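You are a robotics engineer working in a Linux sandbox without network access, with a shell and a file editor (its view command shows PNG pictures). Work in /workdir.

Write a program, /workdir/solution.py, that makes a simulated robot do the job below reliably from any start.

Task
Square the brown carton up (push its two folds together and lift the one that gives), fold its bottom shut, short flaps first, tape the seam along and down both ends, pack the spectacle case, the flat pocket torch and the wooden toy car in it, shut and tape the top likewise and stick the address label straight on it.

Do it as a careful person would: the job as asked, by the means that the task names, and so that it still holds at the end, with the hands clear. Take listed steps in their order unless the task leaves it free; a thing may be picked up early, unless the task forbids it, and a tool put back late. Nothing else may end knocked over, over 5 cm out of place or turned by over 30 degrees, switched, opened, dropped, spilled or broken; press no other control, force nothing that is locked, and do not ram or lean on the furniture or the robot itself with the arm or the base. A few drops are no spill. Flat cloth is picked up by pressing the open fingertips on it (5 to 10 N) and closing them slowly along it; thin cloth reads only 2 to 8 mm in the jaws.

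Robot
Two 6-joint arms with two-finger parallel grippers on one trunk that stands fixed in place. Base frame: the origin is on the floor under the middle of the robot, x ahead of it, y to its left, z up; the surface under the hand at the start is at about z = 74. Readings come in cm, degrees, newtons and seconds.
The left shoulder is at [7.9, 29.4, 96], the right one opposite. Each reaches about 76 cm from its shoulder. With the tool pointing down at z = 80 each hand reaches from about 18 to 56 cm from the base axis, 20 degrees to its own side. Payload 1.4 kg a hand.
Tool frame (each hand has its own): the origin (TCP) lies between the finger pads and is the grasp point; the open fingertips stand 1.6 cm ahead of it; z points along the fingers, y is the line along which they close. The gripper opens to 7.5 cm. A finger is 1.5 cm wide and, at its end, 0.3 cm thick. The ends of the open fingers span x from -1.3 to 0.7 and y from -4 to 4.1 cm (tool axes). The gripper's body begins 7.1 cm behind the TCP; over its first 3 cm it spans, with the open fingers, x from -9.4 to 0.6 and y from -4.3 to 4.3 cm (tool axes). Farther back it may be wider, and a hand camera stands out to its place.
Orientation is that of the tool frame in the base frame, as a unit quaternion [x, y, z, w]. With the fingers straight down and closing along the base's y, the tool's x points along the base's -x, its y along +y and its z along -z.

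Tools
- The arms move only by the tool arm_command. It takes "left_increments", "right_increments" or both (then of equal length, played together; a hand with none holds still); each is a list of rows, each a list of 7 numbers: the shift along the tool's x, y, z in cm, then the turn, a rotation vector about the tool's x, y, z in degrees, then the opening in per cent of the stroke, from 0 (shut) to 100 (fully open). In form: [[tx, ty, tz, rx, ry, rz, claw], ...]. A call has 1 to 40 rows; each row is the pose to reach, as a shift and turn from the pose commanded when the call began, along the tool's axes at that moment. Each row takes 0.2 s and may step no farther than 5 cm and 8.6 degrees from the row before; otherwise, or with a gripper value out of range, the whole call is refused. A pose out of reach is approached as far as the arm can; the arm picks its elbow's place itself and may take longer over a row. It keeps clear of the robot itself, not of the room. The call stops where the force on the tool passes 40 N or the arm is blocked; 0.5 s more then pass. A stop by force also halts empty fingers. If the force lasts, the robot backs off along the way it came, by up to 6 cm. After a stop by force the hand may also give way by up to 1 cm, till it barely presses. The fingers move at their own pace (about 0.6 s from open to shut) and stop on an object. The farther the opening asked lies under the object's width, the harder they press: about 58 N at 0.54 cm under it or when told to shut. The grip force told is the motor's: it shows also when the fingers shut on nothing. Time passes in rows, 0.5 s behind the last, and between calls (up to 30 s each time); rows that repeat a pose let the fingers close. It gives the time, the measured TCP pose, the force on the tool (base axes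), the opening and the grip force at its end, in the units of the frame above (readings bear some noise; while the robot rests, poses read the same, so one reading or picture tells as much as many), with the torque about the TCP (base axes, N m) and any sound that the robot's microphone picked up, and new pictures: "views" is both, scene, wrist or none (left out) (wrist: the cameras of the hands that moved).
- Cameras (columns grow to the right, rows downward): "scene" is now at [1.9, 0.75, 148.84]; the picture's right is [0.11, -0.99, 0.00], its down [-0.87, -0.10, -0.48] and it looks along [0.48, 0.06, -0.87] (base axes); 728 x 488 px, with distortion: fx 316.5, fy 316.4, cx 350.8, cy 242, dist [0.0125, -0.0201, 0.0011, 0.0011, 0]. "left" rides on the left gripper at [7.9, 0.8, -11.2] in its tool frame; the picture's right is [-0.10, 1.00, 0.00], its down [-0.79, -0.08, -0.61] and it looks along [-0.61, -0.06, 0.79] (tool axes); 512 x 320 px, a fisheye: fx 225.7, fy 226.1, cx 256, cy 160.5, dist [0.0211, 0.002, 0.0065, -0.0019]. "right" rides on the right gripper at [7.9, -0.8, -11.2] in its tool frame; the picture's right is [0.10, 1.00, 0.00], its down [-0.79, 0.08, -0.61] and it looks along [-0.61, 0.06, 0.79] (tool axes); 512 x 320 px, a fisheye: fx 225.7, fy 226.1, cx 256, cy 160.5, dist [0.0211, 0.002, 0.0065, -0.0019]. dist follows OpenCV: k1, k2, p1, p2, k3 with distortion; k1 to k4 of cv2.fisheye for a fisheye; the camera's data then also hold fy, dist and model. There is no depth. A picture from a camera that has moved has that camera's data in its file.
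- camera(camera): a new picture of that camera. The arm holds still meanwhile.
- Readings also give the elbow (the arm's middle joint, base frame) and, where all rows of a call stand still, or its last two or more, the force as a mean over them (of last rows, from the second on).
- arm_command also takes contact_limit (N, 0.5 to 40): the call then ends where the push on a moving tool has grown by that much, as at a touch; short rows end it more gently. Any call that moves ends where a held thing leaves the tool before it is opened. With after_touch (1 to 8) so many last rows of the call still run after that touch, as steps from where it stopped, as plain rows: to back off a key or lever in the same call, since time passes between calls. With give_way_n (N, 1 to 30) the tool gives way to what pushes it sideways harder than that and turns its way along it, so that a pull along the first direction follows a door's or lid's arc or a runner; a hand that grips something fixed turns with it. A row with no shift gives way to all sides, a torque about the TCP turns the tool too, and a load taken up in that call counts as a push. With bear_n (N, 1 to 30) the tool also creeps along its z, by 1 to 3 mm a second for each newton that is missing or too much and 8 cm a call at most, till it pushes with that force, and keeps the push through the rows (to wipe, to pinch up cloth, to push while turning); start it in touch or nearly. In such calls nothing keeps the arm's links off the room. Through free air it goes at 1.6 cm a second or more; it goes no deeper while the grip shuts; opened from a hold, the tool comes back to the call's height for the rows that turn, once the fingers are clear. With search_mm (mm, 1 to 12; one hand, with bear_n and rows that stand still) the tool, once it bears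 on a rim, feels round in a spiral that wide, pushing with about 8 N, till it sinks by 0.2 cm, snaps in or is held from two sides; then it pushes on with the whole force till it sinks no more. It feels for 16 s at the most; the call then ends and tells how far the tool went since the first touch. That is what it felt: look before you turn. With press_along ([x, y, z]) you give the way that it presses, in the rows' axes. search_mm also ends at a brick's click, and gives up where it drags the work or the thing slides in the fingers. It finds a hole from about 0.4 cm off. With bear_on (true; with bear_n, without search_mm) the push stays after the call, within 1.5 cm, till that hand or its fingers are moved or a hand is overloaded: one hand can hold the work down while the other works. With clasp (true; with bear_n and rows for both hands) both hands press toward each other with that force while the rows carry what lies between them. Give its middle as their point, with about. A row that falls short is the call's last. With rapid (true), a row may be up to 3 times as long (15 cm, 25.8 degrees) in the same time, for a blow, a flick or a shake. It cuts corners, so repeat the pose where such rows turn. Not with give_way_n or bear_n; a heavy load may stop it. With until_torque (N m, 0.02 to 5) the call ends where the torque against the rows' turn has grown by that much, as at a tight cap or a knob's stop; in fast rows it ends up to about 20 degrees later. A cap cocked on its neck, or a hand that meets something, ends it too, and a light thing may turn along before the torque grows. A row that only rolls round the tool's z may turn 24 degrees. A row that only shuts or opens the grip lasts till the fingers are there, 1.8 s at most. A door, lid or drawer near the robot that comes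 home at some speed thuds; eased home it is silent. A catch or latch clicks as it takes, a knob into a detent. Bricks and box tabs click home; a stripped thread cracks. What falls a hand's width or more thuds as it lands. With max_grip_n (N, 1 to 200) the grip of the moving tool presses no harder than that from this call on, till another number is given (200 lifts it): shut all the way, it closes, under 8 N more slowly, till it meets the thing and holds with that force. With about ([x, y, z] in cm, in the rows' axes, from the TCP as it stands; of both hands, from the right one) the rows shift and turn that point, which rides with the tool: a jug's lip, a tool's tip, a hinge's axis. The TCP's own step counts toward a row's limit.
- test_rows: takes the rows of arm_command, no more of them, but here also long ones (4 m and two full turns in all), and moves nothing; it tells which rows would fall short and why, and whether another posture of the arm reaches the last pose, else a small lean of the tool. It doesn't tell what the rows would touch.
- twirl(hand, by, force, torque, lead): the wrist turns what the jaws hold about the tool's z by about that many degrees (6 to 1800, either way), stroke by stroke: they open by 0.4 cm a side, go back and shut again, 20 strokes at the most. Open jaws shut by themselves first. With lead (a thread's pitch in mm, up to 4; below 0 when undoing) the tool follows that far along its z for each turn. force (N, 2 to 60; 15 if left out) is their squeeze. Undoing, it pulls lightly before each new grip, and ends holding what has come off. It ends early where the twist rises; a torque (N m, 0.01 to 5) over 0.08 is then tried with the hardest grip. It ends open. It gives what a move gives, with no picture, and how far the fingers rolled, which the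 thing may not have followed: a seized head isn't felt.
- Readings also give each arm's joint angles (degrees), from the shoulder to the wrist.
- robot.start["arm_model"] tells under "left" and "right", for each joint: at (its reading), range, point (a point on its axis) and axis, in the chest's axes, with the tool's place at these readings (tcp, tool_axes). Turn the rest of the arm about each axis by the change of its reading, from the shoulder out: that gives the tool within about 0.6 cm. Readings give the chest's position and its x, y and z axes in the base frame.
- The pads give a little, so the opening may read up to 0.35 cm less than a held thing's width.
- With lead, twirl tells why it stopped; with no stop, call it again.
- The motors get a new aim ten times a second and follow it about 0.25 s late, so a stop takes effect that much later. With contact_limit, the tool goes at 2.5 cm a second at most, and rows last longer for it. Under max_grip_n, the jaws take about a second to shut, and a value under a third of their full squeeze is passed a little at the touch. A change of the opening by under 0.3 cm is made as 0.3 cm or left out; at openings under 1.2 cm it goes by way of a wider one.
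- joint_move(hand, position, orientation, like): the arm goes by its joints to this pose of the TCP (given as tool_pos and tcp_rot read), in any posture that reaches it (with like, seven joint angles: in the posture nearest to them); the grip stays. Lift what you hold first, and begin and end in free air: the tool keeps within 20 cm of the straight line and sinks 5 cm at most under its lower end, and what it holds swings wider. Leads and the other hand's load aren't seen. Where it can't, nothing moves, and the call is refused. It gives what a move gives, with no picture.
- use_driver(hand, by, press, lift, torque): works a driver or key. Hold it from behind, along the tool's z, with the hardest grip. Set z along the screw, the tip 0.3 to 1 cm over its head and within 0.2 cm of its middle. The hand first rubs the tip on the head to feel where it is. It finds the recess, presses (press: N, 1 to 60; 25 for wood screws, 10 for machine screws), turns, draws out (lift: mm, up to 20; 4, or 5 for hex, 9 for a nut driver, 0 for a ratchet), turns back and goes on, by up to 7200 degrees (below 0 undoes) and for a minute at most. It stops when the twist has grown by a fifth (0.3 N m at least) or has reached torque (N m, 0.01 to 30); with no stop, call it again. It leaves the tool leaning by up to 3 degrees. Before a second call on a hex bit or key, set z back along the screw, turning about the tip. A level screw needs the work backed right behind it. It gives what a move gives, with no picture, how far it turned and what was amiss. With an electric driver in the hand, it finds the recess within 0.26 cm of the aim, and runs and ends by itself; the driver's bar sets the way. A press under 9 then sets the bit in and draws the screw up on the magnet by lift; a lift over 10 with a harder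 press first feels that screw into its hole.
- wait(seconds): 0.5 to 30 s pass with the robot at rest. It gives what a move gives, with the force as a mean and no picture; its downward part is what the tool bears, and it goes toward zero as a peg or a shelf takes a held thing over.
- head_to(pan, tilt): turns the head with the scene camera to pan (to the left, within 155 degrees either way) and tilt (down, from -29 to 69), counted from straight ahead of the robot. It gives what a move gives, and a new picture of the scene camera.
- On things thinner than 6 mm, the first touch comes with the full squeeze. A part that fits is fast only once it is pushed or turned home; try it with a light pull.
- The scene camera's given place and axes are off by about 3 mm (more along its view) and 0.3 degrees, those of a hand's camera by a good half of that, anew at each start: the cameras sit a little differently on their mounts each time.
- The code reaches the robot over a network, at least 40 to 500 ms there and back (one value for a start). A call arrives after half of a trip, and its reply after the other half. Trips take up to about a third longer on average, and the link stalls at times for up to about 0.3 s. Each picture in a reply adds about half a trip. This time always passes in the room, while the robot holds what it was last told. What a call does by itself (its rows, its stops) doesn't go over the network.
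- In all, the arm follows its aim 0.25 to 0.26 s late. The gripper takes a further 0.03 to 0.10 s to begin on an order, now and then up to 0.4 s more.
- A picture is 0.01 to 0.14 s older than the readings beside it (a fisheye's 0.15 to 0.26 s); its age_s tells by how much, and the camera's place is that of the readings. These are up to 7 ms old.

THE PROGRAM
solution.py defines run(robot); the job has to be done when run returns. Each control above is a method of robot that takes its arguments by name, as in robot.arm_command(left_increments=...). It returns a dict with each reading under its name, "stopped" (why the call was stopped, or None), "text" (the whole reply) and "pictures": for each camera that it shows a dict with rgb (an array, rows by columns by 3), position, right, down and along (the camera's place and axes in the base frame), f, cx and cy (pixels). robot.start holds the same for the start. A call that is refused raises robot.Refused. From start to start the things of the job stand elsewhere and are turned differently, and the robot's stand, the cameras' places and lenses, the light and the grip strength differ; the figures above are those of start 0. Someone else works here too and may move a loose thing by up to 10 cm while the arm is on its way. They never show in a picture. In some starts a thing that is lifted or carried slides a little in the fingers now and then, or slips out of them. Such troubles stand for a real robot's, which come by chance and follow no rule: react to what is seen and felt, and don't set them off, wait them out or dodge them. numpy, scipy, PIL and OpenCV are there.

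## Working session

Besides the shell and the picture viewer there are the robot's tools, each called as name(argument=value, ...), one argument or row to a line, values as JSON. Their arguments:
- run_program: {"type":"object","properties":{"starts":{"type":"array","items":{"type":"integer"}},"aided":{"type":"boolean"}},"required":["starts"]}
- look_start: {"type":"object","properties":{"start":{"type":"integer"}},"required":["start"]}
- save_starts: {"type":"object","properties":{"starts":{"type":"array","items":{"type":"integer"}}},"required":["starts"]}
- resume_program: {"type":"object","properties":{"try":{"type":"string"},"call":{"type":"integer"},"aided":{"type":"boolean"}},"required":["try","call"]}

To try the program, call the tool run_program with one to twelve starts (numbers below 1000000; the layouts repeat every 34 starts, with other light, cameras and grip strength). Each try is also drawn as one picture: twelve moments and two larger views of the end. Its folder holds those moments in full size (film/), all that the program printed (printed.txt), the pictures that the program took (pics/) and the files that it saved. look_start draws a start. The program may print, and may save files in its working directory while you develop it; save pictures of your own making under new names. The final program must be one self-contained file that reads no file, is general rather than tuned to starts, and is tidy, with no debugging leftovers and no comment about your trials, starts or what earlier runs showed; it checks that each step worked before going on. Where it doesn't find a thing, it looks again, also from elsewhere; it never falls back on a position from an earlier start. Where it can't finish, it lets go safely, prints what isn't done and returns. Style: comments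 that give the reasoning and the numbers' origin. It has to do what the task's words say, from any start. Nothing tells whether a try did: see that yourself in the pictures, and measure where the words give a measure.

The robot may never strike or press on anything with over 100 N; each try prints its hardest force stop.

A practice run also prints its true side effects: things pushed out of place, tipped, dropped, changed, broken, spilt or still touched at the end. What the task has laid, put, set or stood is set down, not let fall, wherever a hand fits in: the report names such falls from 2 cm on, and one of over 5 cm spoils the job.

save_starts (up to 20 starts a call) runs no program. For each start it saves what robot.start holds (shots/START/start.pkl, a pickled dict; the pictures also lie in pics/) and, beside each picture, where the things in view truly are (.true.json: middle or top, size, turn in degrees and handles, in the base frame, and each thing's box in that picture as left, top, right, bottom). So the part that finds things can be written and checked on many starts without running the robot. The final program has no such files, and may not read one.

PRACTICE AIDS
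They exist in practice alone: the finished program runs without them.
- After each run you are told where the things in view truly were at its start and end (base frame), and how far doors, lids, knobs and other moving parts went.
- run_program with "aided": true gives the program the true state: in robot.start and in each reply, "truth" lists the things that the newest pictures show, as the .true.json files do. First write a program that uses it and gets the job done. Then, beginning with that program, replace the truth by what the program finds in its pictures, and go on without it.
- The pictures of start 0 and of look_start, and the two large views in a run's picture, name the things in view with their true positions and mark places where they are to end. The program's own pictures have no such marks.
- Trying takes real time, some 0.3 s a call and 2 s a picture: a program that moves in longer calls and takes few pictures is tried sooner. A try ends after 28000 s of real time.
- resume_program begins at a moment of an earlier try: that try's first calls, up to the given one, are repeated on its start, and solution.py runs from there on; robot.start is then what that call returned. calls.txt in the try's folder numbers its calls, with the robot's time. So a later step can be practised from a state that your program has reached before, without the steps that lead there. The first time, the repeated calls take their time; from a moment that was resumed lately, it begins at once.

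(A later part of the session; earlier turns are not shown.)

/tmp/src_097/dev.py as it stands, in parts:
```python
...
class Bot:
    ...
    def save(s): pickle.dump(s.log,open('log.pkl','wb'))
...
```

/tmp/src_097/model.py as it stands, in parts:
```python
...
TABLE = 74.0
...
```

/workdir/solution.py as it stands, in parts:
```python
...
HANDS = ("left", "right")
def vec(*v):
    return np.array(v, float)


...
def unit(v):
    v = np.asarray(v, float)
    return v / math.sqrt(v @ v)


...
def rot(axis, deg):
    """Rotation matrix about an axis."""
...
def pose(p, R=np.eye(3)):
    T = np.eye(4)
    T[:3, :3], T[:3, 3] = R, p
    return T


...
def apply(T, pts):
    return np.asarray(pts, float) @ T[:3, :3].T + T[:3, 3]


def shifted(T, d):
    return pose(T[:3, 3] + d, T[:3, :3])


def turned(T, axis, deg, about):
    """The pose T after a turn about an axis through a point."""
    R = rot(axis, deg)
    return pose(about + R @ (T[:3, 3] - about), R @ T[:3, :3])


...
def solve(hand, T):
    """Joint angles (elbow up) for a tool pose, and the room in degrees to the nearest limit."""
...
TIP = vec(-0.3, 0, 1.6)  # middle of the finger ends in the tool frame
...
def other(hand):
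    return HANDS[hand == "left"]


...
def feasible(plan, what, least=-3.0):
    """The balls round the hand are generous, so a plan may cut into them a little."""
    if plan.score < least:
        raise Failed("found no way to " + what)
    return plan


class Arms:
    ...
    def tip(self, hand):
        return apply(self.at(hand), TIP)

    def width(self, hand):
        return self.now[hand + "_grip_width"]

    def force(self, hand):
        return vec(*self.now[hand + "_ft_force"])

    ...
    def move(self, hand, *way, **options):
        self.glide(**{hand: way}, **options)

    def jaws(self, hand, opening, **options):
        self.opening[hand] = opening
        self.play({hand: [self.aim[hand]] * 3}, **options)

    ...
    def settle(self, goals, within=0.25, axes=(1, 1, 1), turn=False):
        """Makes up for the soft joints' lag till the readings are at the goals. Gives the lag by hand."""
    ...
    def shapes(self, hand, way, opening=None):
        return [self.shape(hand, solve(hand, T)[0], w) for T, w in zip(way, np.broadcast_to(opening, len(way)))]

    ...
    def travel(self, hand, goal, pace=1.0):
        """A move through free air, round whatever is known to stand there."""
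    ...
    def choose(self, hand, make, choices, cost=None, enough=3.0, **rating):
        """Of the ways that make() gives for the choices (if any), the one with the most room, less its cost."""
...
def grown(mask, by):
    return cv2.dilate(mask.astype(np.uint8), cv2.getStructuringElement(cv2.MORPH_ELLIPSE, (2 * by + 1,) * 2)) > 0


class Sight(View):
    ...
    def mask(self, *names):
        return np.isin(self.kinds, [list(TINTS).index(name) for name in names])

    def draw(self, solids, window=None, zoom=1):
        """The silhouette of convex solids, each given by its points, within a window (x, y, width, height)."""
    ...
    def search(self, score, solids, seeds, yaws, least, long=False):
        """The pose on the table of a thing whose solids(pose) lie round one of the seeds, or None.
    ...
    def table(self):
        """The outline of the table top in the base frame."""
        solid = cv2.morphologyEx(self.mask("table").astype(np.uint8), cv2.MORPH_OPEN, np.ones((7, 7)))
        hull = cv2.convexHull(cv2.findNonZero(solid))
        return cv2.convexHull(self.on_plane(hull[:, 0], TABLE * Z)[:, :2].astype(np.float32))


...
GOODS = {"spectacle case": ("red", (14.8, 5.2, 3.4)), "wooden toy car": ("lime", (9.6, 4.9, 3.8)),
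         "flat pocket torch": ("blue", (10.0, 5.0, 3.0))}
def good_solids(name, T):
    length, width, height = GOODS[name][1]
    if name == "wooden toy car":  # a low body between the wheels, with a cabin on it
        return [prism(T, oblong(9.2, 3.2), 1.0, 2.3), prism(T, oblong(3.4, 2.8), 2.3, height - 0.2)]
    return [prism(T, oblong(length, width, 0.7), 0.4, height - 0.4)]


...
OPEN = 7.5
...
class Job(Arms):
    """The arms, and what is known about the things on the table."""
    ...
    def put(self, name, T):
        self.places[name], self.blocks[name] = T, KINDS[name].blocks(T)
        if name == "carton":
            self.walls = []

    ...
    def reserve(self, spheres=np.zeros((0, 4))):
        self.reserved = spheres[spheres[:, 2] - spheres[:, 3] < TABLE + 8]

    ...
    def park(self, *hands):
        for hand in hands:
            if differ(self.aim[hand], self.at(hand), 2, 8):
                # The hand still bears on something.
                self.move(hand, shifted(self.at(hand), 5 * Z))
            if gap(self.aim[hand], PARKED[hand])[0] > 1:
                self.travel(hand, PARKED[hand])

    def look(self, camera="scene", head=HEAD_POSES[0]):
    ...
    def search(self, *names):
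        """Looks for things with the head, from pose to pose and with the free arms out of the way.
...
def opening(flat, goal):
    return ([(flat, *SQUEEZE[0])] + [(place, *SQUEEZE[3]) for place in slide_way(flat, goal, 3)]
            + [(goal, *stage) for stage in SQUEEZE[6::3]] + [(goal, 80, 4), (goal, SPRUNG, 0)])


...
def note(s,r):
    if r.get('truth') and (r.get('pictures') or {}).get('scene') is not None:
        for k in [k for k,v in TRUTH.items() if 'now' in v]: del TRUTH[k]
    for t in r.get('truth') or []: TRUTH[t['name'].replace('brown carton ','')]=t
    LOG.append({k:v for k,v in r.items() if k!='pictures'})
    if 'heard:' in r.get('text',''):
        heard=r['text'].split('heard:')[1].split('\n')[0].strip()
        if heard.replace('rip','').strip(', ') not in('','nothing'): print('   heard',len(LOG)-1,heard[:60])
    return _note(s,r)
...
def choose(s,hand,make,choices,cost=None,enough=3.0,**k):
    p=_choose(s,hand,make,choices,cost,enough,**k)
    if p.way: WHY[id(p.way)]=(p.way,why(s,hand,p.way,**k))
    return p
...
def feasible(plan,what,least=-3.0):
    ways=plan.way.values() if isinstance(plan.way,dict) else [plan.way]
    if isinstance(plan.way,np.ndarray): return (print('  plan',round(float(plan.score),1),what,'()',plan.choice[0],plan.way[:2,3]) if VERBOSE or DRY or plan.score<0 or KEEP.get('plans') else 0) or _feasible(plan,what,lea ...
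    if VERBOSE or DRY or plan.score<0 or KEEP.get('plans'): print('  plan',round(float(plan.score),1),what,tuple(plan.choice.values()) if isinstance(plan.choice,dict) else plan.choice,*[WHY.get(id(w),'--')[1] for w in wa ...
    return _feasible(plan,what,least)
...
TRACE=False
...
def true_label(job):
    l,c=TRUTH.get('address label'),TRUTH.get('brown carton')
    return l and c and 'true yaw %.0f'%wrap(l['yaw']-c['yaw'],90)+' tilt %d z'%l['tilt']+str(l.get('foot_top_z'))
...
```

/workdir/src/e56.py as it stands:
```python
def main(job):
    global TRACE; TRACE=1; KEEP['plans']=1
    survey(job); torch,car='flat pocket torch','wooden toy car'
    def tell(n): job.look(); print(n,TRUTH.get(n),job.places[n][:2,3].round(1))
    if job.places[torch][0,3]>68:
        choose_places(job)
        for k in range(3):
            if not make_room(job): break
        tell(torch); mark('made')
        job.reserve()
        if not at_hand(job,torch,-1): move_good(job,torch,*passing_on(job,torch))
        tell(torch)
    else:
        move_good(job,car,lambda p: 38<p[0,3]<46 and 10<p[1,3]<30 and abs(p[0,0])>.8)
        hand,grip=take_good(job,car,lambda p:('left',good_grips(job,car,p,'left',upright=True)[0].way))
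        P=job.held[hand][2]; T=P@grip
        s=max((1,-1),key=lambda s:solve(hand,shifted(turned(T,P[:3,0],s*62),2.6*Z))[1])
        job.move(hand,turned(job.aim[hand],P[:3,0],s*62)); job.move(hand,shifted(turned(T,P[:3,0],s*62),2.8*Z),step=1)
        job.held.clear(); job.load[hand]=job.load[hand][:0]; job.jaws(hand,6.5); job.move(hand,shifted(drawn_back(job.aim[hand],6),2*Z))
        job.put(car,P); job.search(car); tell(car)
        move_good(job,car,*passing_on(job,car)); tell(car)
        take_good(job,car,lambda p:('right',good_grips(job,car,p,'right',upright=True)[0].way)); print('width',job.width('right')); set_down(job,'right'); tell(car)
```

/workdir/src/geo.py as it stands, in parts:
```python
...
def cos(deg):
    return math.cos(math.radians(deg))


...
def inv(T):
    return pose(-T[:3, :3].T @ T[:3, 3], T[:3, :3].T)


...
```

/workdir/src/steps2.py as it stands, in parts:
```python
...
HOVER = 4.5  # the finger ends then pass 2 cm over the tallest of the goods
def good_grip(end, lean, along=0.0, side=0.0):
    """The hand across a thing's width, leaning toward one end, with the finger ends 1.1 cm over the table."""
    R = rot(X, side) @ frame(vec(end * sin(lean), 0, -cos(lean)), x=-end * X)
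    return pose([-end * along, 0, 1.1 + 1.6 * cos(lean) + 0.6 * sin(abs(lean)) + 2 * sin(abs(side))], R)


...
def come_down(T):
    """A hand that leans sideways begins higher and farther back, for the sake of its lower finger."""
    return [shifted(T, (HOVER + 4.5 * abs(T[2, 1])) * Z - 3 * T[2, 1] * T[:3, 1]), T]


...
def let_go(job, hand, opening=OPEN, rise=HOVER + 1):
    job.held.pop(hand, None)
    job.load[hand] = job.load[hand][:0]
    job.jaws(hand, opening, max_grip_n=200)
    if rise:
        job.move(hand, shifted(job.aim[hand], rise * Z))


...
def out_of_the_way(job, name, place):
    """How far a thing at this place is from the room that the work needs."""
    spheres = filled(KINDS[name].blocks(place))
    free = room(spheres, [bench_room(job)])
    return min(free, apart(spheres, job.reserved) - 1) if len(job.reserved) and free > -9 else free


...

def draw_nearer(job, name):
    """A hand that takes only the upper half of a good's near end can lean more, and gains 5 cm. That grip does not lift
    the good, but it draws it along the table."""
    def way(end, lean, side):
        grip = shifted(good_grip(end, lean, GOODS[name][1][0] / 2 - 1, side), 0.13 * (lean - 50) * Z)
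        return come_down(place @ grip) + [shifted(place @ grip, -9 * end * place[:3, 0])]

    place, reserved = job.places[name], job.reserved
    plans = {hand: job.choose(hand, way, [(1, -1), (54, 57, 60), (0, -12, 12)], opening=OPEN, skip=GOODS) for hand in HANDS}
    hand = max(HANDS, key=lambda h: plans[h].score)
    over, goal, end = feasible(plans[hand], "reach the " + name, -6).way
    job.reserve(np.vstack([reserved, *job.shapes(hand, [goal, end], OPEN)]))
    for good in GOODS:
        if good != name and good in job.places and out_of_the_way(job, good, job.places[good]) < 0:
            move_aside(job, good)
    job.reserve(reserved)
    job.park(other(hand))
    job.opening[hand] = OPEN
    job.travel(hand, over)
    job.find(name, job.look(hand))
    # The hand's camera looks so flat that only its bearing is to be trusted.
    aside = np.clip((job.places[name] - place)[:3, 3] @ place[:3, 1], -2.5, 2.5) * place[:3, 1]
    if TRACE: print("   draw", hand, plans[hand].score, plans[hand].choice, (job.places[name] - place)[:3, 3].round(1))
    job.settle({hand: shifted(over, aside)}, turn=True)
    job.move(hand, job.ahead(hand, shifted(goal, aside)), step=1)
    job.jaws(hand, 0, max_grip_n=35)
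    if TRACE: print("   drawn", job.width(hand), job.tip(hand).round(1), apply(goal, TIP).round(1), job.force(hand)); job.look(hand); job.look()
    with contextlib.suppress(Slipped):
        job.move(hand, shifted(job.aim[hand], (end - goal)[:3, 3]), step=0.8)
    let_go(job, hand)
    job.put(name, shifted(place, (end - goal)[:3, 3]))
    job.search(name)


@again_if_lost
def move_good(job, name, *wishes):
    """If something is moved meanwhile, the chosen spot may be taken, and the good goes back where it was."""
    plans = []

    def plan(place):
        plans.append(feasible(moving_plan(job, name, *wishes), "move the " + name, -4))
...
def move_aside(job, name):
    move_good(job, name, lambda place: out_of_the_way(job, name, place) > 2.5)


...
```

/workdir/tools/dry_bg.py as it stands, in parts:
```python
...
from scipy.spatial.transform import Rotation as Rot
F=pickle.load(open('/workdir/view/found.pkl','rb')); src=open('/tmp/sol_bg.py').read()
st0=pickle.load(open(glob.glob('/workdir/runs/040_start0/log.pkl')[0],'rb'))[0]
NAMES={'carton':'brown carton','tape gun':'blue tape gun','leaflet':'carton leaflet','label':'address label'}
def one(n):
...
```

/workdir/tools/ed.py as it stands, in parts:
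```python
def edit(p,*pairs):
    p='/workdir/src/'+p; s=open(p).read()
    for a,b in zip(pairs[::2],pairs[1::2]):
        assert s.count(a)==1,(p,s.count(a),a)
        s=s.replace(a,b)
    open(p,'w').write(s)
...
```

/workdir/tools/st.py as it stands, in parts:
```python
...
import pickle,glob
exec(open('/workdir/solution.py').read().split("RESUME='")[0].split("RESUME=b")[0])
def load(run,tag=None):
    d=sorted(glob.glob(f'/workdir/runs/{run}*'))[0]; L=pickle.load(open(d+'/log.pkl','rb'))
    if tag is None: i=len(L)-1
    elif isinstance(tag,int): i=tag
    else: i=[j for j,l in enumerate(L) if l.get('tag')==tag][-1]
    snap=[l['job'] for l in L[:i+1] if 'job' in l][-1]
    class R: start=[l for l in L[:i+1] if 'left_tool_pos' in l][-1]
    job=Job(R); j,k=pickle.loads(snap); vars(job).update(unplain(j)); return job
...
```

View /tmp/m.png

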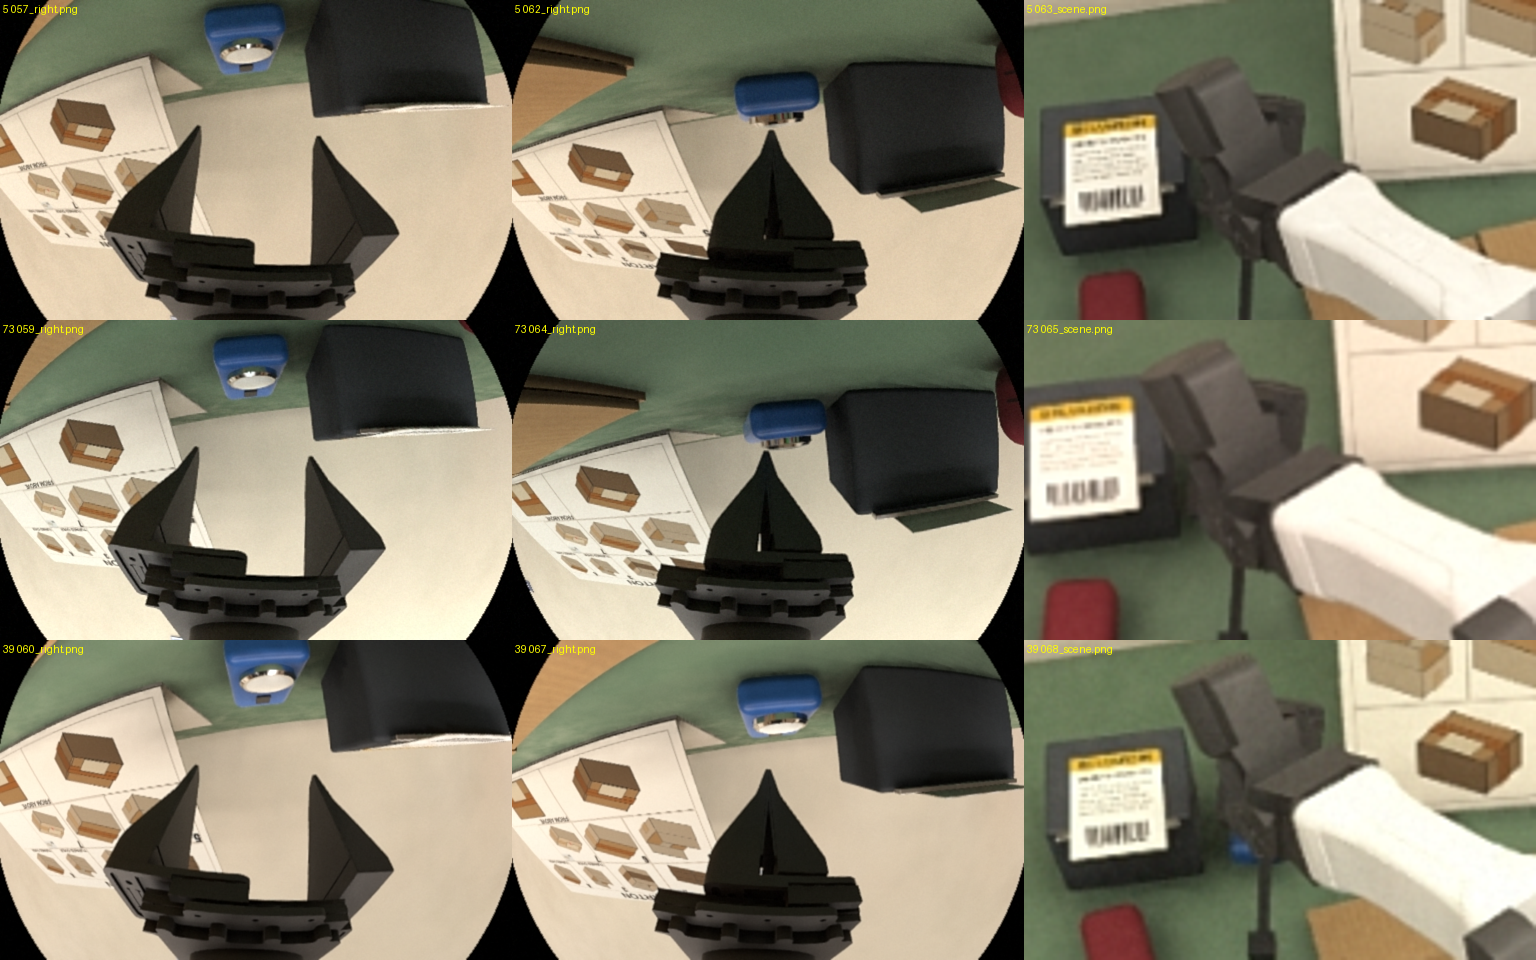

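```bash
cd /workdir; python3 - <<'EOF'
import re
s=open('/workdir/src/steps2.py').read()
a=s.index('def draw_nearer'); b=s.index('@again_if_lost\ndef move_good')
s=s[:a]+'''def draw_nearer(job, name):
    """A hand gains 5 cm if it takes a good by its very end, a little askew, and leans till its camera all but touches the
    table. That grip does not lift the good, but it draws it along."""
    def way(end, lean, skew, inside):
        T = place @ pose([end * (inside - GOODS[name][1][0] / 2), 0, 1.3], rot(Z, skew)) @ good_grip(end, lean)
        return come_down(T) + [shifted(T, -9 * unit(T[:3, 2] * (1, 1, 0)))]

    place, reserved = job.places[name], job.reserved
    plans = {hand: job.choose(hand, way, [(1, -1), (54, 57), range(-24, 25, 8), (1.5, 1, 0.5, 0)], enough=0.5, opening=OPEN,
                              cost=lambda end, lean, skew, inside: 0.015 * abs(skew) - 0.5 * (inside - 1.5), skip=GOODS)
             for hand in HANDS}
    hand = max(HANDS, key=lambda h: plans[h].score)
    over, low, end = feasible(plans[hand], "reach the " + name, -1.6).way
    job.reserve(np.vstack([reserved, *job.shapes(hand, [low, end], OPEN)]))
    for good in GOODS:
        if good != name and good in job.places and out_of_the_way(job, good, job.places[good]) < 0:
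            move_aside(job, good)
    job.reserve(reserved)
    job.park(other(hand))
    job.opening[hand] = OPEN
    job.travel(hand, over)
    # The camera looks so flat that it tells only how far to the side the good lies.
    sight = job.look(hand)
    meant = sight.draw(good_solids(name, place)) > 0
    seen = sight.mask(GOODS[name][0]) & grown(meant, 50)
    if meant.any() and seen.any():
        aside = (np.nonzero(seen)[1].mean() - np.nonzero(meant)[1].mean()) / sight.K[0, 0]
        low = shifted(low, aside * math.dist(sight.T[:3, 3], apply(low, TIP)) * sight.T[:3, 0])
        if TRACE: print("   draw", hand, plans[hand].score, plans[hand].choice, aside * 17)
        job.move(hand, shifted(low, HOVER * Z), low, step=1)
        job.settle({hand: shifted(low, -Z)}, axes=(0, 0, 1))
        job.jaws(hand, 0, max_grip_n=35)
        if TRACE: print("   drawn", job.width(hand), job.tip(hand).round(1), apply(low, TIP).round(1), job.force(hand)); job.look(hand); job.look()
        with contextlib.suppress(Slipped):
            job.move(hand, shifted(job.aim[hand], (end - low)[:3, 3] + 0.3 * Z), step=0.8)
        let_go(job, hand)
        job.put(name, shifted(place, (end - low)[:3, 3]))
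    job.search(name)


'''+s[b:]
open('/workdir/src/steps2.py','w').write(s)
s=open('/workdir/src/e56.py').read()
s=s.replace('turned(T,P[:3,0],s*62)','turned(T,P[:3,0],s*62,T[:3,3])').replace('turned(job.aim[hand],P[:3,0],s*62)','turned(job.aim[hand],P[:3,0],s*62,job.aim[hand][:3,3])')
open('/workdir/src/e56.py','w').write(s)
EOF
./build e56; cat > /tmp/t7.py <<'EOF'
import sys,pickle; sys.path.insert(0,'/workdir')
from solution import *
F=pickle.load(open('/workdir/view/found.pkl','rb'))[5]
st0=pickle.load(open('/workdir/runs/040_start0/log.pkl','rb'))[0]
class R: start=st0
job=Job(R); name='flat pocket torch'
for n,k in {'carton':'brown carton','leaflet':'carton leaflet','label':'address label'}.items(): job.put(n,F[k])
for dx,dy in ((0,0),(1,0),(-.7,0),(.5,.7),(.5,-.7)):
  place=shifted(F[name],vec(dx,dy,0))
  def way(end, lean, skew, inside):
    T = place @ pose([end * (inside - GOODS[name][1][0] / 2), 0, 1.3], rot(Z, skew)) @ good_grip(end, lean)
    return come_down(T) + [shifted(T, -9 * unit(T[:3, 2] * (1, 1, 0)))]
  for hand in HANDS:
    p=job.choose(hand, way, [(1, -1), (54, 57), range(-24, 25, 8), (1.5, 1, 0.5, 0)], enough=0.5, opening=OPEN, cost=lambda end, lean, skew, inside: 0.015 * abs(skew) - 0.5 * (inside - 1.5), skip=GOODS)
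    print(dx,dy,hand,round(p.score,1),p.choice,[round(solve(hand,T)[1],1) for T in p.way])
EOF
./py /tmp/t7.py
```

```text
0 0 left -3.6 (-1, 57, -16, 0) [np.float64(-3.3), np.float64(-3.0), np.float64(42.0)]
0 0 right -1.1 (-1, 57, 24, 0.5) [np.float64(-0.2), np.float64(0.2), np.float64(43.6)]
1 0 left -7.2 (-1, 57, -16, 0) [np.float64(-7.8), np.float64(-7.5), np.float64(37.5)]
1 0 right -3.3 (-1, 57, 24, 0) [np.float64(-2.7), np.float64(-2.3), np.float64(41.1)]
-0.7 0 left -1.6 (-1, 57, -8, 0) [np.float64(-0.7), np.float64(-0.4), np.float64(44.0)]
-0.7 0 right -0.9 (-1, 57, 24, 1) [np.float64(0.9), np.float64(1.3), np.float64(44.8)]
0.5 0.7 left -4.2 (-1, 57, -16, 0) [np.float64(-4.1), np.float64(-3.7), np.float64(41.2)]
0.5 0.7 right -2.8 (-1, 57, 24, 0) [np.float64(-2.1), np.float64(-1.7), np.float64(41.6)]
0.5 -0.7 left -6.7 (-1, 57, -16, 0) [np.float64(-7.1), np.float64(-6.7), np.float64(38.2)]
0.5 -0.7 right -1.4 (-1, 57, 24, 0) [np.float64(1.0), np.float64(1.4), np.float64(45.0)]
```

```bash
cd /workdir; cat >> /tmp/t7.py <<'EOF'
print()
place=shifted(F[name],vec(0,-0.3,0))
for lean in (54,57,60):
 for side in (0,-8,-14):
  row=[]
  for skew in (0,8,16,24):
    for inside in np.arange(2,-4,-.1):
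        T = place @ pose([-(inside - 5), 0, 0.3], rot(Z, skew)) @ good_grip(-1, lean,0,side)
        T[2,3]=TABLE+1.9+1.6*cos(lean)
        if solve('right',T)[1]>-1: break
    ov=[5-apply(inv(place)@T,TIP+s*2.6*Y)[0] for s in(-1,1)]
    row.append('%d: %.1f %.1f cam %.1f'%(skew,*ov,apply(T,vec(7.9,-.8,-11.2))[2]-TABLE))
  print(lean,side,' | '.join(row))
EOF
./py /tmp/t7.py | tail -9
```

```text
54 0 0: -2.4 -2.4 cam 3.0 | 8: -0.4 -1.1 cam 3.0 | 16: 1.1 -0.3 cam 3.0 | 24: 2.2 0.1 cam 3.0
54 -8 0: -0.3 -0.3 cam 2.9 | 8: 1.2 0.5 cam 2.9 | 16: 2.2 0.8 cam 2.9 | 24: 2.8 0.7 cam 2.9
54 -14 0: 1.1 1.1 cam 2.8 | 8: 2.2 1.5 cam 2.8 | 16: 2.9 1.5 cam 2.8 | 24: 3.0 0.9 cam 2.8
57 0 0: -1.4 -1.4 cam 2.2 | 8: 0.8 0.0 cam 2.2 | 16: 2.3 0.8 cam 2.2 | 24: 3.3 1.2 cam 2.2
57 -8 0: 0.6 0.6 cam 2.1 | 8: 2.1 1.4 cam 2.1 | 16: 3.2 1.8 cam 2.1 | 24: 3.8 1.7 cam 2.1
57 -14 0: 1.9 1.9 cam 2.1 | 8: 3.1 2.4 cam 2.1 | 16: 3.8 2.4 cam 2.1 | 24: 4.0 2.0 cam 2.1
60 0 0: -0.4 -0.4 cam 1.5 | 8: 1.8 1.1 cam 1.5 | 16: 3.3 1.9 cam 1.5 | 24: 4.3 2.1 cam 1.5
60 -8 0: 1.4 1.4 cam 1.4 | 8: 3.1 2.4 cam 1.4 | 16: 4.2 2.7 cam 1.4 | 24: 4.4 2.3 cam 1.4
60 -14 0: 2.6 2.6 cam 1.3 | 8: 3.9 3.2 cam 1.3 | 16: 4.1 2.7 cam 1.3 | 24: 4.4 2.3 cam 1.3
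```

```bash
cd /workdir; cat > /tmp/e.py <<'EOF'
exec(open('/workdir/tools/ed.py').read())
edit('steps2.py','''    def way(end, lean, skew, inside):
        T = place @ pose([end * (inside - GOODS[name][1][0] / 2), 0, 1.3], rot(Z, skew)) @ good_grip(end, lean)
''','''    def way(end, lean, side, skew, short):
        T = place @ pose([end * (1.8 - short - GOODS[name][1][0] / 2), 0, 0.8], rot(Z, skew)) @ good_grip(end, lean, 0, side)
''','''    plans = {hand: job.choose(hand, way, [(1, -1), (54, 57), range(-24, 25, 8), (1.5, 1, 0.5, 0)], enough=0.5, opening=OPEN,
                              cost=lambda end, lean, skew, inside: 0.015 * abs(skew) - 0.5 * (inside - 1.5), skip=GOODS)
             for hand in HANDS}
''','''    choices = [(1, -1), (54, 57), (0, -14, 14), range(-16, 17, 8), np.arange(0, 2.5, 0.4)]
    plans = {hand: job.choose(hand, way, choices, lambda *choice: 0.025 * abs(choice[3]) + 0.5 * choice[4], 0.3,
                              opening=OPEN, skip=GOODS) for hand in HANDS}
''')
EOF
python3 /tmp/e.py; ./build e56
```

```text
(no output)
```

run_program(
  starts=[5,39,73,262,1],
  aided=true,
)

```text
start 5: the program ran to its end; ended at 187 s after 94 calls; force stops 0; side effects: none; picture: runs/099_start5/film.png
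truly, at the start (base frame, cm): brown carton middle [51.8, -16.7, 74.2], turned -87.0 degrees; spectacle case middle [55.2, 6.1, 75.7], turned -89.0 degrees; brown carton inside top [47.4, -16.9, 82.3], turned -87.0 degrees; flat pocket torch middle [75.2, -2.9, 75.5], turned 169.0 degrees; wooden toy car middle [41.9, 2.9, 75.9], turned 164.0 degrees; address label middle [73.0, 8.7, 81.5], turned -92.0 degrees; brown carton left bottom flap middle [42.9, -14.2, 74.8], turned to 0.0 degrees (shut 90.0, open 0.0); brown carton front bottom flap middle [42.7, -17.2, 74.2], turned to 0.0 degrees (shut 90.0, open 0.0); brown carton back bottom flap middle [43.7, -33.2, 75.1], turned to 0.0 degrees (shut 90.0, open 0.0); brown carton left wall middle [51.6, -13.7, 74.8], turned to 2.0 degrees (shut 90.0, open 0.0); brown carton back wall middle [52.8, -32.6, 75.1], turned to 178.0 degrees (shut 90.0, open 0.0); brown carton left top flap middle [60.4, -13.1, 74.8], turned to 0.0 degrees (shut 90.0, open 0.0); brown carton front top flap middle [60.9, -16.1, 74.2], turned to 0.0 degrees (shut 90.0, open 0.0); brown carton back top flap middle [61.9, -32.1, 75.1], turned to 0.0 degrees (shut 90.0, open 0.0)
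truly, at the end (base frame, cm): brown carton middle [51.9, -17.3, 74.2], turned -89.0 degrees; spectacle case middle [59.0, 10.6, 75.7], turned -4.0 degrees; brown carton inside top [47.4, -17.4, 82.4], turned -89.0 degrees; wooden toy car middle [40.0, 5.2, 75.9], turned -145.0 degrees
truly, parts that move: brown carton left bottom flap turns from 90 (shut) to 0 (open) degrees: 0 at the start, 0 to 0 on the way, 0 at the end; brown carton front bottom flap turns from 90 (shut) to 0 (open) degrees: 0 at the start, 0 to 0 on the way, 0 at the end; brown carton back bottom flap turns from 90 (shut) to 0 (open) degrees: 0 at the start, 0 to 0 on the way, 0 at the end; brown carton left wall turns from 90 (shut) to 0 (open) degrees: 2 at the start, 2 to 2 on the way, 2 at the end; brown carton back wall turns from 90 (shut) to 0 (open) degrees: 178 at the start, 178 to 178 on the way, 178 at the end; brown carton left top flap turns from 90 (shut) to 0 (open) degrees: 0 at the start, 0 to 0.4 on the way, 0.4 at the end; brown carton front top flap turns from 90 (shut) to 0 (open) degrees: 0 at the start, 0 to 0 on the way, -0 at the end; brown carton back top flap turns from 90 (shut) to 0 (open) degrees: 0 at the start, 0 to 0 on the way, 0 at the end

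start 39: the program ran to its end; ended at 27 s after 7 calls; force stops 0; side effects: none; picture: runs/099_start39/film.png
truly, at the start (base frame, cm): spectacle case middle [55.2, 6.1, 75.7], turned -89.0 degrees; brown carton inside top [47.4, -16.9, 82.3], turned -87.0 degrees; flat pocket torch middle [75.2, -2.9, 75.5], turned 169.0 degrees; wooden toy car middle [41.9, 2.9, 75.9], turned 164.0 degrees; address label middle [73.0, 8.7, 81.5], turned -92.0 degrees; brown carton left bottom flap middle [42.9, -14.2, 74.8], turned to 0.0 degrees (shut 90.0, open 0.0); brown carton front bottom flap middle [42.7, -17.2, 74.2], turned to 0.0 degrees (shut 90.0, open 0.0); brown carton back bottom flap middle [43.7, -33.2, 75.1], turned to 0.0 degrees (shut 90.0, open 0.0); brown carton left wall middle [51.6, -13.7, 74.8], turned to 2.0 degrees (shut 90.0, open 0.0); brown carton back wall middle [52.8, -32.6, 75.1], turned to 178.0 degrees (shut 90.0, open 0.0); brown carton left top flap middle [60.4, -13.1, 74.8], turned to 0.0 degrees (shut 90.0, open 0.0)
truly, at the end (base frame, cm): brown carton middle [51.8, -16.7, 74.2], turned -87.0 degrees; spectacle case middle [64.6, 3.2, 75.7], turned -85.0 degrees; brown carton inside top [47.4, -16.9, 82.3], turned -87.0 degrees; flat pocket torch middle [75.2, -2.9, 75.5], turned 169.0 degrees; wooden toy car middle [41.9, 2.9, 75.9], turned 164.0 degrees; address label middle [73.0, 8.7, 81.5], turned -92.0 degrees; brown carton left wall middle [51.6, -13.7, 74.8], turned to 2.0 degrees (shut 90.0, open 0.0); brown carton left top flap middle [60.4, -13.1, 74.8], turned to 0.0 degrees (shut 90.0, open 0.0); label feeder middle [75.6, 8.6, 77.7], turned -92.0 degrees; brown carton front top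 flap middle [60.9, -16.1, 74.2], turned to 0.0 degrees (shut 90.0, open 0.0); brown carton left bottom flap middle [42.9, -14.2, 74.8], turned to 0.0 degrees (shut 90.0, open 0.0); brown carton front bottom flap middle [42.7, -17.2, 74.2], turned to 0.0 degrees (shut 90.0, open 0.0); brown carton back wall middle [52.8, -32.6, 75.1], turned to 178.0 degrees (shut 90.0, open 0.0); brown carton back top flap middle [61.9, -32.1, 75.1], turned to 0.0 degrees (shut 90.0, open 0.0); brown carton back bottom flap middle [43.7, -33.2, 75.1], turned to 0.0 degrees (shut 90.0, open 0.0); brown carton right bottom flap middle [44.2, -36.2, 74.5], turned to -0.0 degrees (shut 90.0, open 0.0)
truly, parts that move: brown carton left bottom flap turns from 90 (shut) to 0 (open) degrees: 0 at the start, 0 to 0 on the way, 0 at the end; brown carton front bottom flap turns from 90 (shut) to 0 (open) degrees: 0 at the start, 0 to 0 on the way, 0 at the end; brown carton back bottom flap turns from 90 (shut) to 0 (open) degrees: 0 at the start, 0 to 0 on the way, 0 at the end; brown carton left wall turns from 90 (shut) to 0 (open) degrees: 2 at the start, 2 to 2 on the way, 2 at the end; brown carton back wall turns from 90 (shut) to 0 (open) degrees: 178 at the start, 178 to 178 on the way, 178 at the end; brown carton left top flap turns from 90 (shut) to 0 (open) degrees: 0 at the start, 0 to 0 on the way, 0 at the end; brown carton front top flap turns from 90 (shut) to 0 (open) degrees: 0 at the start, 0 to 0 on the way, 0 at the end; brown carton back top flap turns from 90 (shut) to 0 (open) degrees: 0 at the start, 0 to 0 on the way, 0 at the end

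start 73: the program ran to its end; ended at 153 s after 77 calls; force stops 0; side effects: none; picture: runs/099_start73/film.png
truly, at the start (base frame, cm): brown carton middle [51.8, -16.7, 74.2], turned -87.0 degrees; spectacle case middle [55.2, 6.1, 75.7], turned -89.0 degrees; brown carton inside top [47.4, -16.9, 82.3], turned -87.0 degrees; flat pocket torch middle [75.2, -2.9, 75.5], turned 169.0 degrees; wooden toy car middle [41.9, 2.9, 75.9], turned 164.0 degrees; address label middle [73.0, 8.7, 81.5], turned -92.0 degrees; brown carton left bottom flap middle [42.9, -14.2, 74.8], turned to 0.0 degrees (shut 90.0, open 0.0); brown carton front bottom flap middle [42.7, -17.2, 74.2], turned to 0.0 degrees (shut 90.0, open 0.0); brown carton back bottom flap middle [43.7, -33.2, 75.1], turned to 0.0 degrees (shut 90.0, open 0.0); brown carton left wall middle [51.6, -13.7, 74.8], turned to 2.0 degrees (shut 90.0, open 0.0); brown carton back wall middle [52.8, -32.6, 75.1], turned to 178.0 degrees (shut 90.0, open 0.0); brown carton left top flap middle [60.4, -13.1, 74.8], turned to 0.0 degrees (shut 90.0, open 0.0); brown carton front top flap middle [60.9, -16.1, 74.2], turned to 0.0 degrees (shut 90.0, open 0.0); brown carton back top flap middle [61.9, -32.1, 75.1], turned to 0.0 degrees (shut 90.0, open 0.0)
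truly, at the end (base frame, cm): brown carton middle [51.8, -17.0, 74.2], turned -87.0 degrees; spectacle case middle [58.5, 10.9, 75.7], turned -1.0 degrees; brown carton inside top [47.4, -17.2, 82.4], turned -87.0 degrees; wooden toy car middle [40.6, 4.4, 75.9], turned -145.0 degrees
truly, parts that move: brown carton left bottom flap turns from 90 (shut) to 0 (open) degrees: 0 at the start, 0 to 0 on the way, 0 at the end; brown carton front bottom flap turns from 90 (shut) to 0 (open) degrees: 0 at the start, 0 to 0 on the way, 0 at the end; brown carton back bottom flap turns from 90 (shut) to 0 (open) degrees: 0 at the start, 0 to 0 on the way, 0 at the end; brown carton left wall turns from 90 (shut) to 0 (open) degrees: 2 at the start, 2 to 2 on the way, 2 at the end; brown carton back wall turns from 90 (shut) to 0 (open) degrees: 178 at the start, 178 to 178 on the way, 178 at the end; brown carton left top flap turns from 90 (shut) to 0 (open) degrees: 0 at the start, 0 to 0.4 on the way, 0.4 at the end; brown carton front top flap turns from 90 (shut) to 0 (open) degrees: 0 at the start, 0 to 0 on the way, -0 at the end; brown carton back top flap turns from 90 (shut) to 0 (open) degrees: 0 at the start, 0 to 0 on the way, 0 at the end

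start 262: the program ran to its end; ended at 112 s after 64 calls; force stops 0; side effects: none; picture: runs/099_start262/film.png
truly, at the start (base frame, cm): brown carton middle [52.0, -17.0, 74.2], turned -90.0 degrees; spectacle case middle [55.7, 23.6, 75.7], turned -130.0 degrees; brown carton inside top [47.5, -17.0, 82.3], turned -90.0 degrees; flat pocket torch middle [56.4, 1.4, 75.5], turned -152.0 degrees; wooden toy car middle [37.8, 12.6, 75.9], turned 51.0 degrees; address label middle [71.5, 8.0, 81.5], turned -90.0 degrees; brown carton left bottom flap middle [43.3, -14.0, 74.8], turned to 0.0 degrees (shut 90.0, open 0.0); brown carton front bottom flap middle [42.9, -17.0, 74.2], turned to 0.0 degrees (shut 90.0, open 0.0); brown carton back bottom flap middle [42.9, -33.0, 75.1], turned to 0.0 degrees (shut 90.0, open 0.0); brown carton left wall middle [52.0, -14.0, 74.8], turned to 2.0 degrees (shut 90.0, open 0.0); brown carton back wall middle [52.0, -33.0, 75.1], turned to 178.0 degrees (shut 90.0, open 0.0); brown carton left top flap middle [60.7, -14.0, 74.8], turned to 0.0 degrees (shut 90.0, open 0.0); brown carton front top flap middle [61.1, -17.0, 74.2], turned to 0.0 degrees (shut 90.0, open 0.0); brown carton back top flap middle [61.1, -33.0, 75.1], turned to 0.0 degrees (shut 90.0, open 0.0)
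truly, at the end (base frame, cm): spectacle case middle [56.0, 23.8, 75.7], turned -132.0 degrees; brown carton inside top [47.5, -17.0, 82.3], turned -90.0 degrees; flat pocket torch middle [56.4, 1.4, 75.5], turned -152.0 degrees; wooden toy car middle [37.1, 4.4, 75.9], turned -88.0 degrees
truly, parts that move: brown carton left bottom flap turns from 90 (shut) to 0 (open) degrees: 0 at the start, 0 to 0 on the way, 0 at the end; brown carton front bottom flap turns from 90 (shut) to 0 (open) degrees: 0 at the start, 0 to 0 on the way, 0 at the end; brown carton back bottom flap turns from 90 (shut) to 0 (open) degrees: 0 at the start, 0 to 0 on the way, 0 at the end; brown carton left wall turns from 90 (shut) to 0 (open) degrees: 2 at the start, 2 to 2 on the way, 2 at the end; brown carton back wall turns from 90 (shut) to 0 (open) degrees: 178 at the start, 178 to 178 on the way, 178 at the end; brown carton left top flap turns from 90 (shut) to 0 (open) degrees: 0 at the start, 0 to 0 on the way, 0 at the end; brown carton front top flap turns from 90 (shut) to 0 (open) degrees: 0 at the start, 0 to 0 on the way, 0 at the end; brown carton back top flap turns from 90 (shut) to 0 (open) degrees: 0 at the start, 0 to 0 on the way, 0 at the end

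start 1: the program ran to its end; ended at 116 s after 64 calls; force stops 0; side effects: none; picture: runs/099_start1/film.png
truly, at the start (base frame, cm): brown carton middle [49.8, -10.0, 74.2], turned -83.0 degrees; spectacle case middle [57.0, 23.7, 75.7], turned -165.0 degrees; brown carton inside top [45.4, -10.5, 82.3], turned -83.0 degrees; flat pocket torch middle [46.6, 11.4, 75.5], turned -27.0 degrees; wooden toy car middle [31.8, 3.1, 75.9], turned -92.0 degrees; address label middle [66.5, 7.7, 81.5], turned -64.0 degrees; brown carton front bottom flap middle [40.7, -11.1, 74.2], turned to 0.0 degrees (shut 90.0, open 0.0); brown carton back bottom flap middle [42.6, -26.9, 75.1], turned to 0.0 degrees (shut 90.0, open 0.0); brown carton left bottom flap middle [40.8, -8.0, 74.8], turned to 0.0 degrees (shut 90.0, open 0.0); brown carton back wall middle [51.7, -25.9, 75.1], turned to 178.0 degrees (shut 90.0, open 0.0); brown carton left wall middle [49.4, -7.0, 74.8], turned to 2.0 degrees (shut 90.0, open 0.0); brown carton front top flap middle [58.9, -8.9, 74.2], turned to 0.0 degrees (shut 90.0, open 0.0); brown carton left top flap middle [58.1, -6.0, 74.8], turned to 0.0 degrees (shut 90.0, open 0.0); brown carton back top flap middle [60.7, -24.8, 75.1], turned to 0.0 degrees (shut 90.0, open 0.0); label feeder middle [68.9, 8.9, 77.7], turned -64.0 degrees; blue tape gun middle [45.8, -54.8, 76.9], turned 24.0 degrees
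truly, at the end (base frame, cm): brown carton middle [49.8, -10.0, 74.2], turned -83.0 degrees; spectacle case middle [57.0, 23.7, 75.7], turned -165.0 degrees; brown carton inside top [45.4, -10.5, 82.3], turned -83.0 degrees; flat pocket torch middle [46.6, 11.4, 75.5], turned -27.0 degrees; wooden toy car middle [28.0, 6.0, 75.9], turned -89.0 degrees; address label middle [66.5, 7.7, 81.5], turned -64.0 degrees
truly, parts that move: brown carton front bottom flap turns from 90 (shut) to 0 (open) degrees: 0 at the start, 0 to 0 on the way, 0 at the end; brown carton back bottom flap turns from 90 (shut) to 0 (open) degrees: 0 at the start, 0 to 0 on the way, 0 at the end; brown carton left bottom flap turns from 90 (shut) to 0 (open) degrees: 0 at the start, 0 to 0 on the way, 0 at the end; brown carton back wall turns from 90 (shut) to 0 (open) degrees: 178 at the start, 178 to 178 on the way, 178 at the end; brown carton left wall turns from 90 (shut) to 0 (open) degrees: 2 at the start, 2 to 2 on the way, 2 at the end; brown carton front top flap turns from 90 (shut) to 0 (open) degrees: 0 at the start, 0 to 0 on the way, 0 at the end; brown carton left top flap turns from 90 (shut) to 0 (open) degrees: 0 at the start, 0 to 0 on the way, 0 at the end; brown carton back top flap turns from 90 (shut) to 0 (open) degrees: 0 at the start, 0 to 0 on the way, 0 at the end
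```

```bash
cd /workdir; for s in 5 39 73 262 1; do echo == $s; cut -c1-210 runs/099_start$s/printed.txt | grep -v "^  plan.*\(slide\|squeeze\|open\)\|TRUTH\|^ *$" | tail -22; done;  python3 - <<'EOF'
import glob,os
from PIL import Image, ImageDraw
m=Image.new('RGB',(2048,640))
for r,s in enumerate((5,73)):
    fs=[f for f in sorted(glob.glob(f'/workdir/runs/099_start{s}/pics/*_right.png')) if '000' not in os.path.basename(f)][:4]
    for c,f in enumerate(fs):
        im=Image.open(f).convert('RGB')
        m.paste(im,(c*512,r*320)); ImageDraw.Draw(m).text((c*512+3,r*320+3),f'{s} '+os.path.basename(f),fill='yellow')
m.save('/tmp/m.png')
EOF
```

```text
== 5
== survey #4 t7 cpu1
  plan 1.4 move the spectacle case () left [55. 12.]
  plan 1.4 move the spectacle case () left [55. 12.]
  plan 1.4 move the spectacle case () left [55. 12.]
#16 t41 l [56.3 10.5 81.1] e [-0.1 -0.1 -0.2] 0 F [-2. -1. -1.] w 0.0 stopped in row 3 (left hand): the held thing left the tool; the commanded pose is now the  stopped in row 3 (left hand): the held thing left
  plan 1.4 move the spectacle case () left [55. 12.]
  plan 1.4 move the spectacle case () left [55. 12.]
  plan 1.4 move the spectacle case () left [55. 12.]
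== moved spectacle case #44 t92 cpu9
  plan 2.0 move the wooden toy car () left [40.  6.]
== moved wooden toy car #60 t117 cpu9
  plan -0.6 reach the flat pocket torch (-1, 57, -14, 8, np.float64(1.2000000000000002)) r reach@1=0.2
   draw right -0.5675666726834223 (-1, 57, -14, 8, np.float64(1.2000000000000002)) -0.0631923273739328
   drawn 5.17 [72.6 -1.7 76.3] [72.4 -1.7 77.1] [2.9 2.1 1.5]
  plan -0.3 move the flat pocket torch () right [46. 18.]
  plan -0.3 move the flat pocket torch () right [46. 18.]
== moved flat pocket torch #92 t182 cpu11
flat pocket torch {'name': 'flat pocket torch', 'centre': [46.2, 18.5, 75.5], 'size': [10.0, 5.0, 3.0], 'yaw': -178.0, 'tilt': 0, 'foot_top_z': [74.0, 77.0]} [46.2 18.8]
== made #93 t182 cpu11
  plan -99.0 move the flat pocket torch None -
FAILED Failed('found no way to move the flat pocket torch') ['move_good:1490', 'take_good:1389', 'take:1302', 'plan:1483']
== 39
== survey #4 t9 cpu1
  plan 1.4 move the spectacle case () left [55. 12.]
  plan -99.0 move the spectacle case None -
FAILED Failed('found no way to move the spectacle case') ['make_room:1671', 'move_aside:1498', 'move_good:1490', 'take_good:1389', 'take:1302', 'plan:1483']
== 73
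== survey #4 t7 cpu1
  plan 1.4 move the spectacle case () left [55. 12.]
  plan 1.2 move the spectacle case () left [55. 12.]
  plan 1.2 move the spectacle case () left [55. 12.]
== moved spectacle case #26 t56 cpu9
  plan 1.9 move the wooden toy car () left [40.  6.]
== moved wooden toy car #43 t82 cpu9
  plan -0.4 reach the flat pocket torch (-1, 57, -14, 8, np.float64(0.8)) r reach@1=0.2
   draw right -0.3772435303028048 (-1, 57, -14, 8, np.float64(0.8)) -0.03971180095840979
   drawn 5.21 [72.8 -2.1 76.3] [72.6 -2.1 77.2] [1.6 1.1 1.9]
  plan -0.0 move the flat pocket torch () right [46. 18.]
  plan -0.0 move the flat pocket torch () right [46. 18.]
== moved flat pocket torch #75 t148 cpu10
flat pocket torch {'name': 'flat pocket torch', 'centre': [46.1, 18.2, 75.5], 'size': [10.0, 5.0, 3.0], 'yaw': -149.0, 'tilt': 0, 'foot_top_z': [74.0, 77.0]} [46.1 18.3]
== made #76 t148 cpu11
  plan -99.0 move the flat pocket torch None -
FAILED Failed('found no way to move the flat pocket torch') ['move_good:1490', 'take_good:1389', 'take:1302', 'plan:1483']
== 262
== survey #4 t7 cpu1
  plan 2.0 move the wooden toy car () left [40. 12.]
== moved wooden toy car #20 t33 cpu1
wooden toy car {'name': 'wooden toy car', 'centre': [40.9, 9.4, 75.9], 'size': [9.6, 4.9, 3.8], 'yaw': -14.0, 'tilt': 0, 'foot_top_z': [74.0, 77.8]} [40.9  9.7]
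  plan 1.5 move the wooden toy car () left [37.  3.]
== moved wooden toy car #49 t83 cpu2
wooden toy car {'name': 'wooden toy car', 'centre': [37.2, 4.3, 75.9], 'size': [9.6, 4.9, 3.8], 'yaw': -88.0, 'tilt': 0, 'foot_top_z': [74.0, 77.8]} [37.4  4.3]
width 3.36
wooden toy car {'name': 'wooden toy car', 'centre': [37.1, 4.4, 75.9], 'size': [9.6, 4.9, 3.8], 'yaw': -88.0, 'tilt': 0, 'foot_top_z': [74.0, 77.8]} [36.9  4.9]
== 1
== survey #4 t8 cpu1
  plan 1.7 move the wooden toy car () left [40. 24.]
== moved wooden toy car #20 t36 cpu2
wooden toy car {'name': 'wooden toy car', 'centre': [41.2, 27.7, 75.9], 'size': [9.6, 4.9, 3.8], 'yaw': -9.0, 'tilt': 0, 'foot_top_z': [74.0, 77.8]} [41.3 28.7]
  plan 1.6 move the wooden toy car () left [28.  6.]
== moved wooden toy car #49 t86 cpu3
wooden toy car {'name': 'wooden toy car', 'centre': [27.9, 6.1, 75.9], 'size': [9.6, 4.9, 3.8], 'yaw': -91.0, 'tilt': 0, 'foot_top_z': [74.0, 77.8]} [28.4  6.8]
width 3.34
wooden toy car {'name': 'wooden toy car', 'centre': [28.0, 6.0, 75.9], 'size': [9.6, 4.9, 3.8], 'yaw': -89.0, 'tilt': 0, 'foot_top_z': [74.0, 77.8]} [27.   7.1]
```

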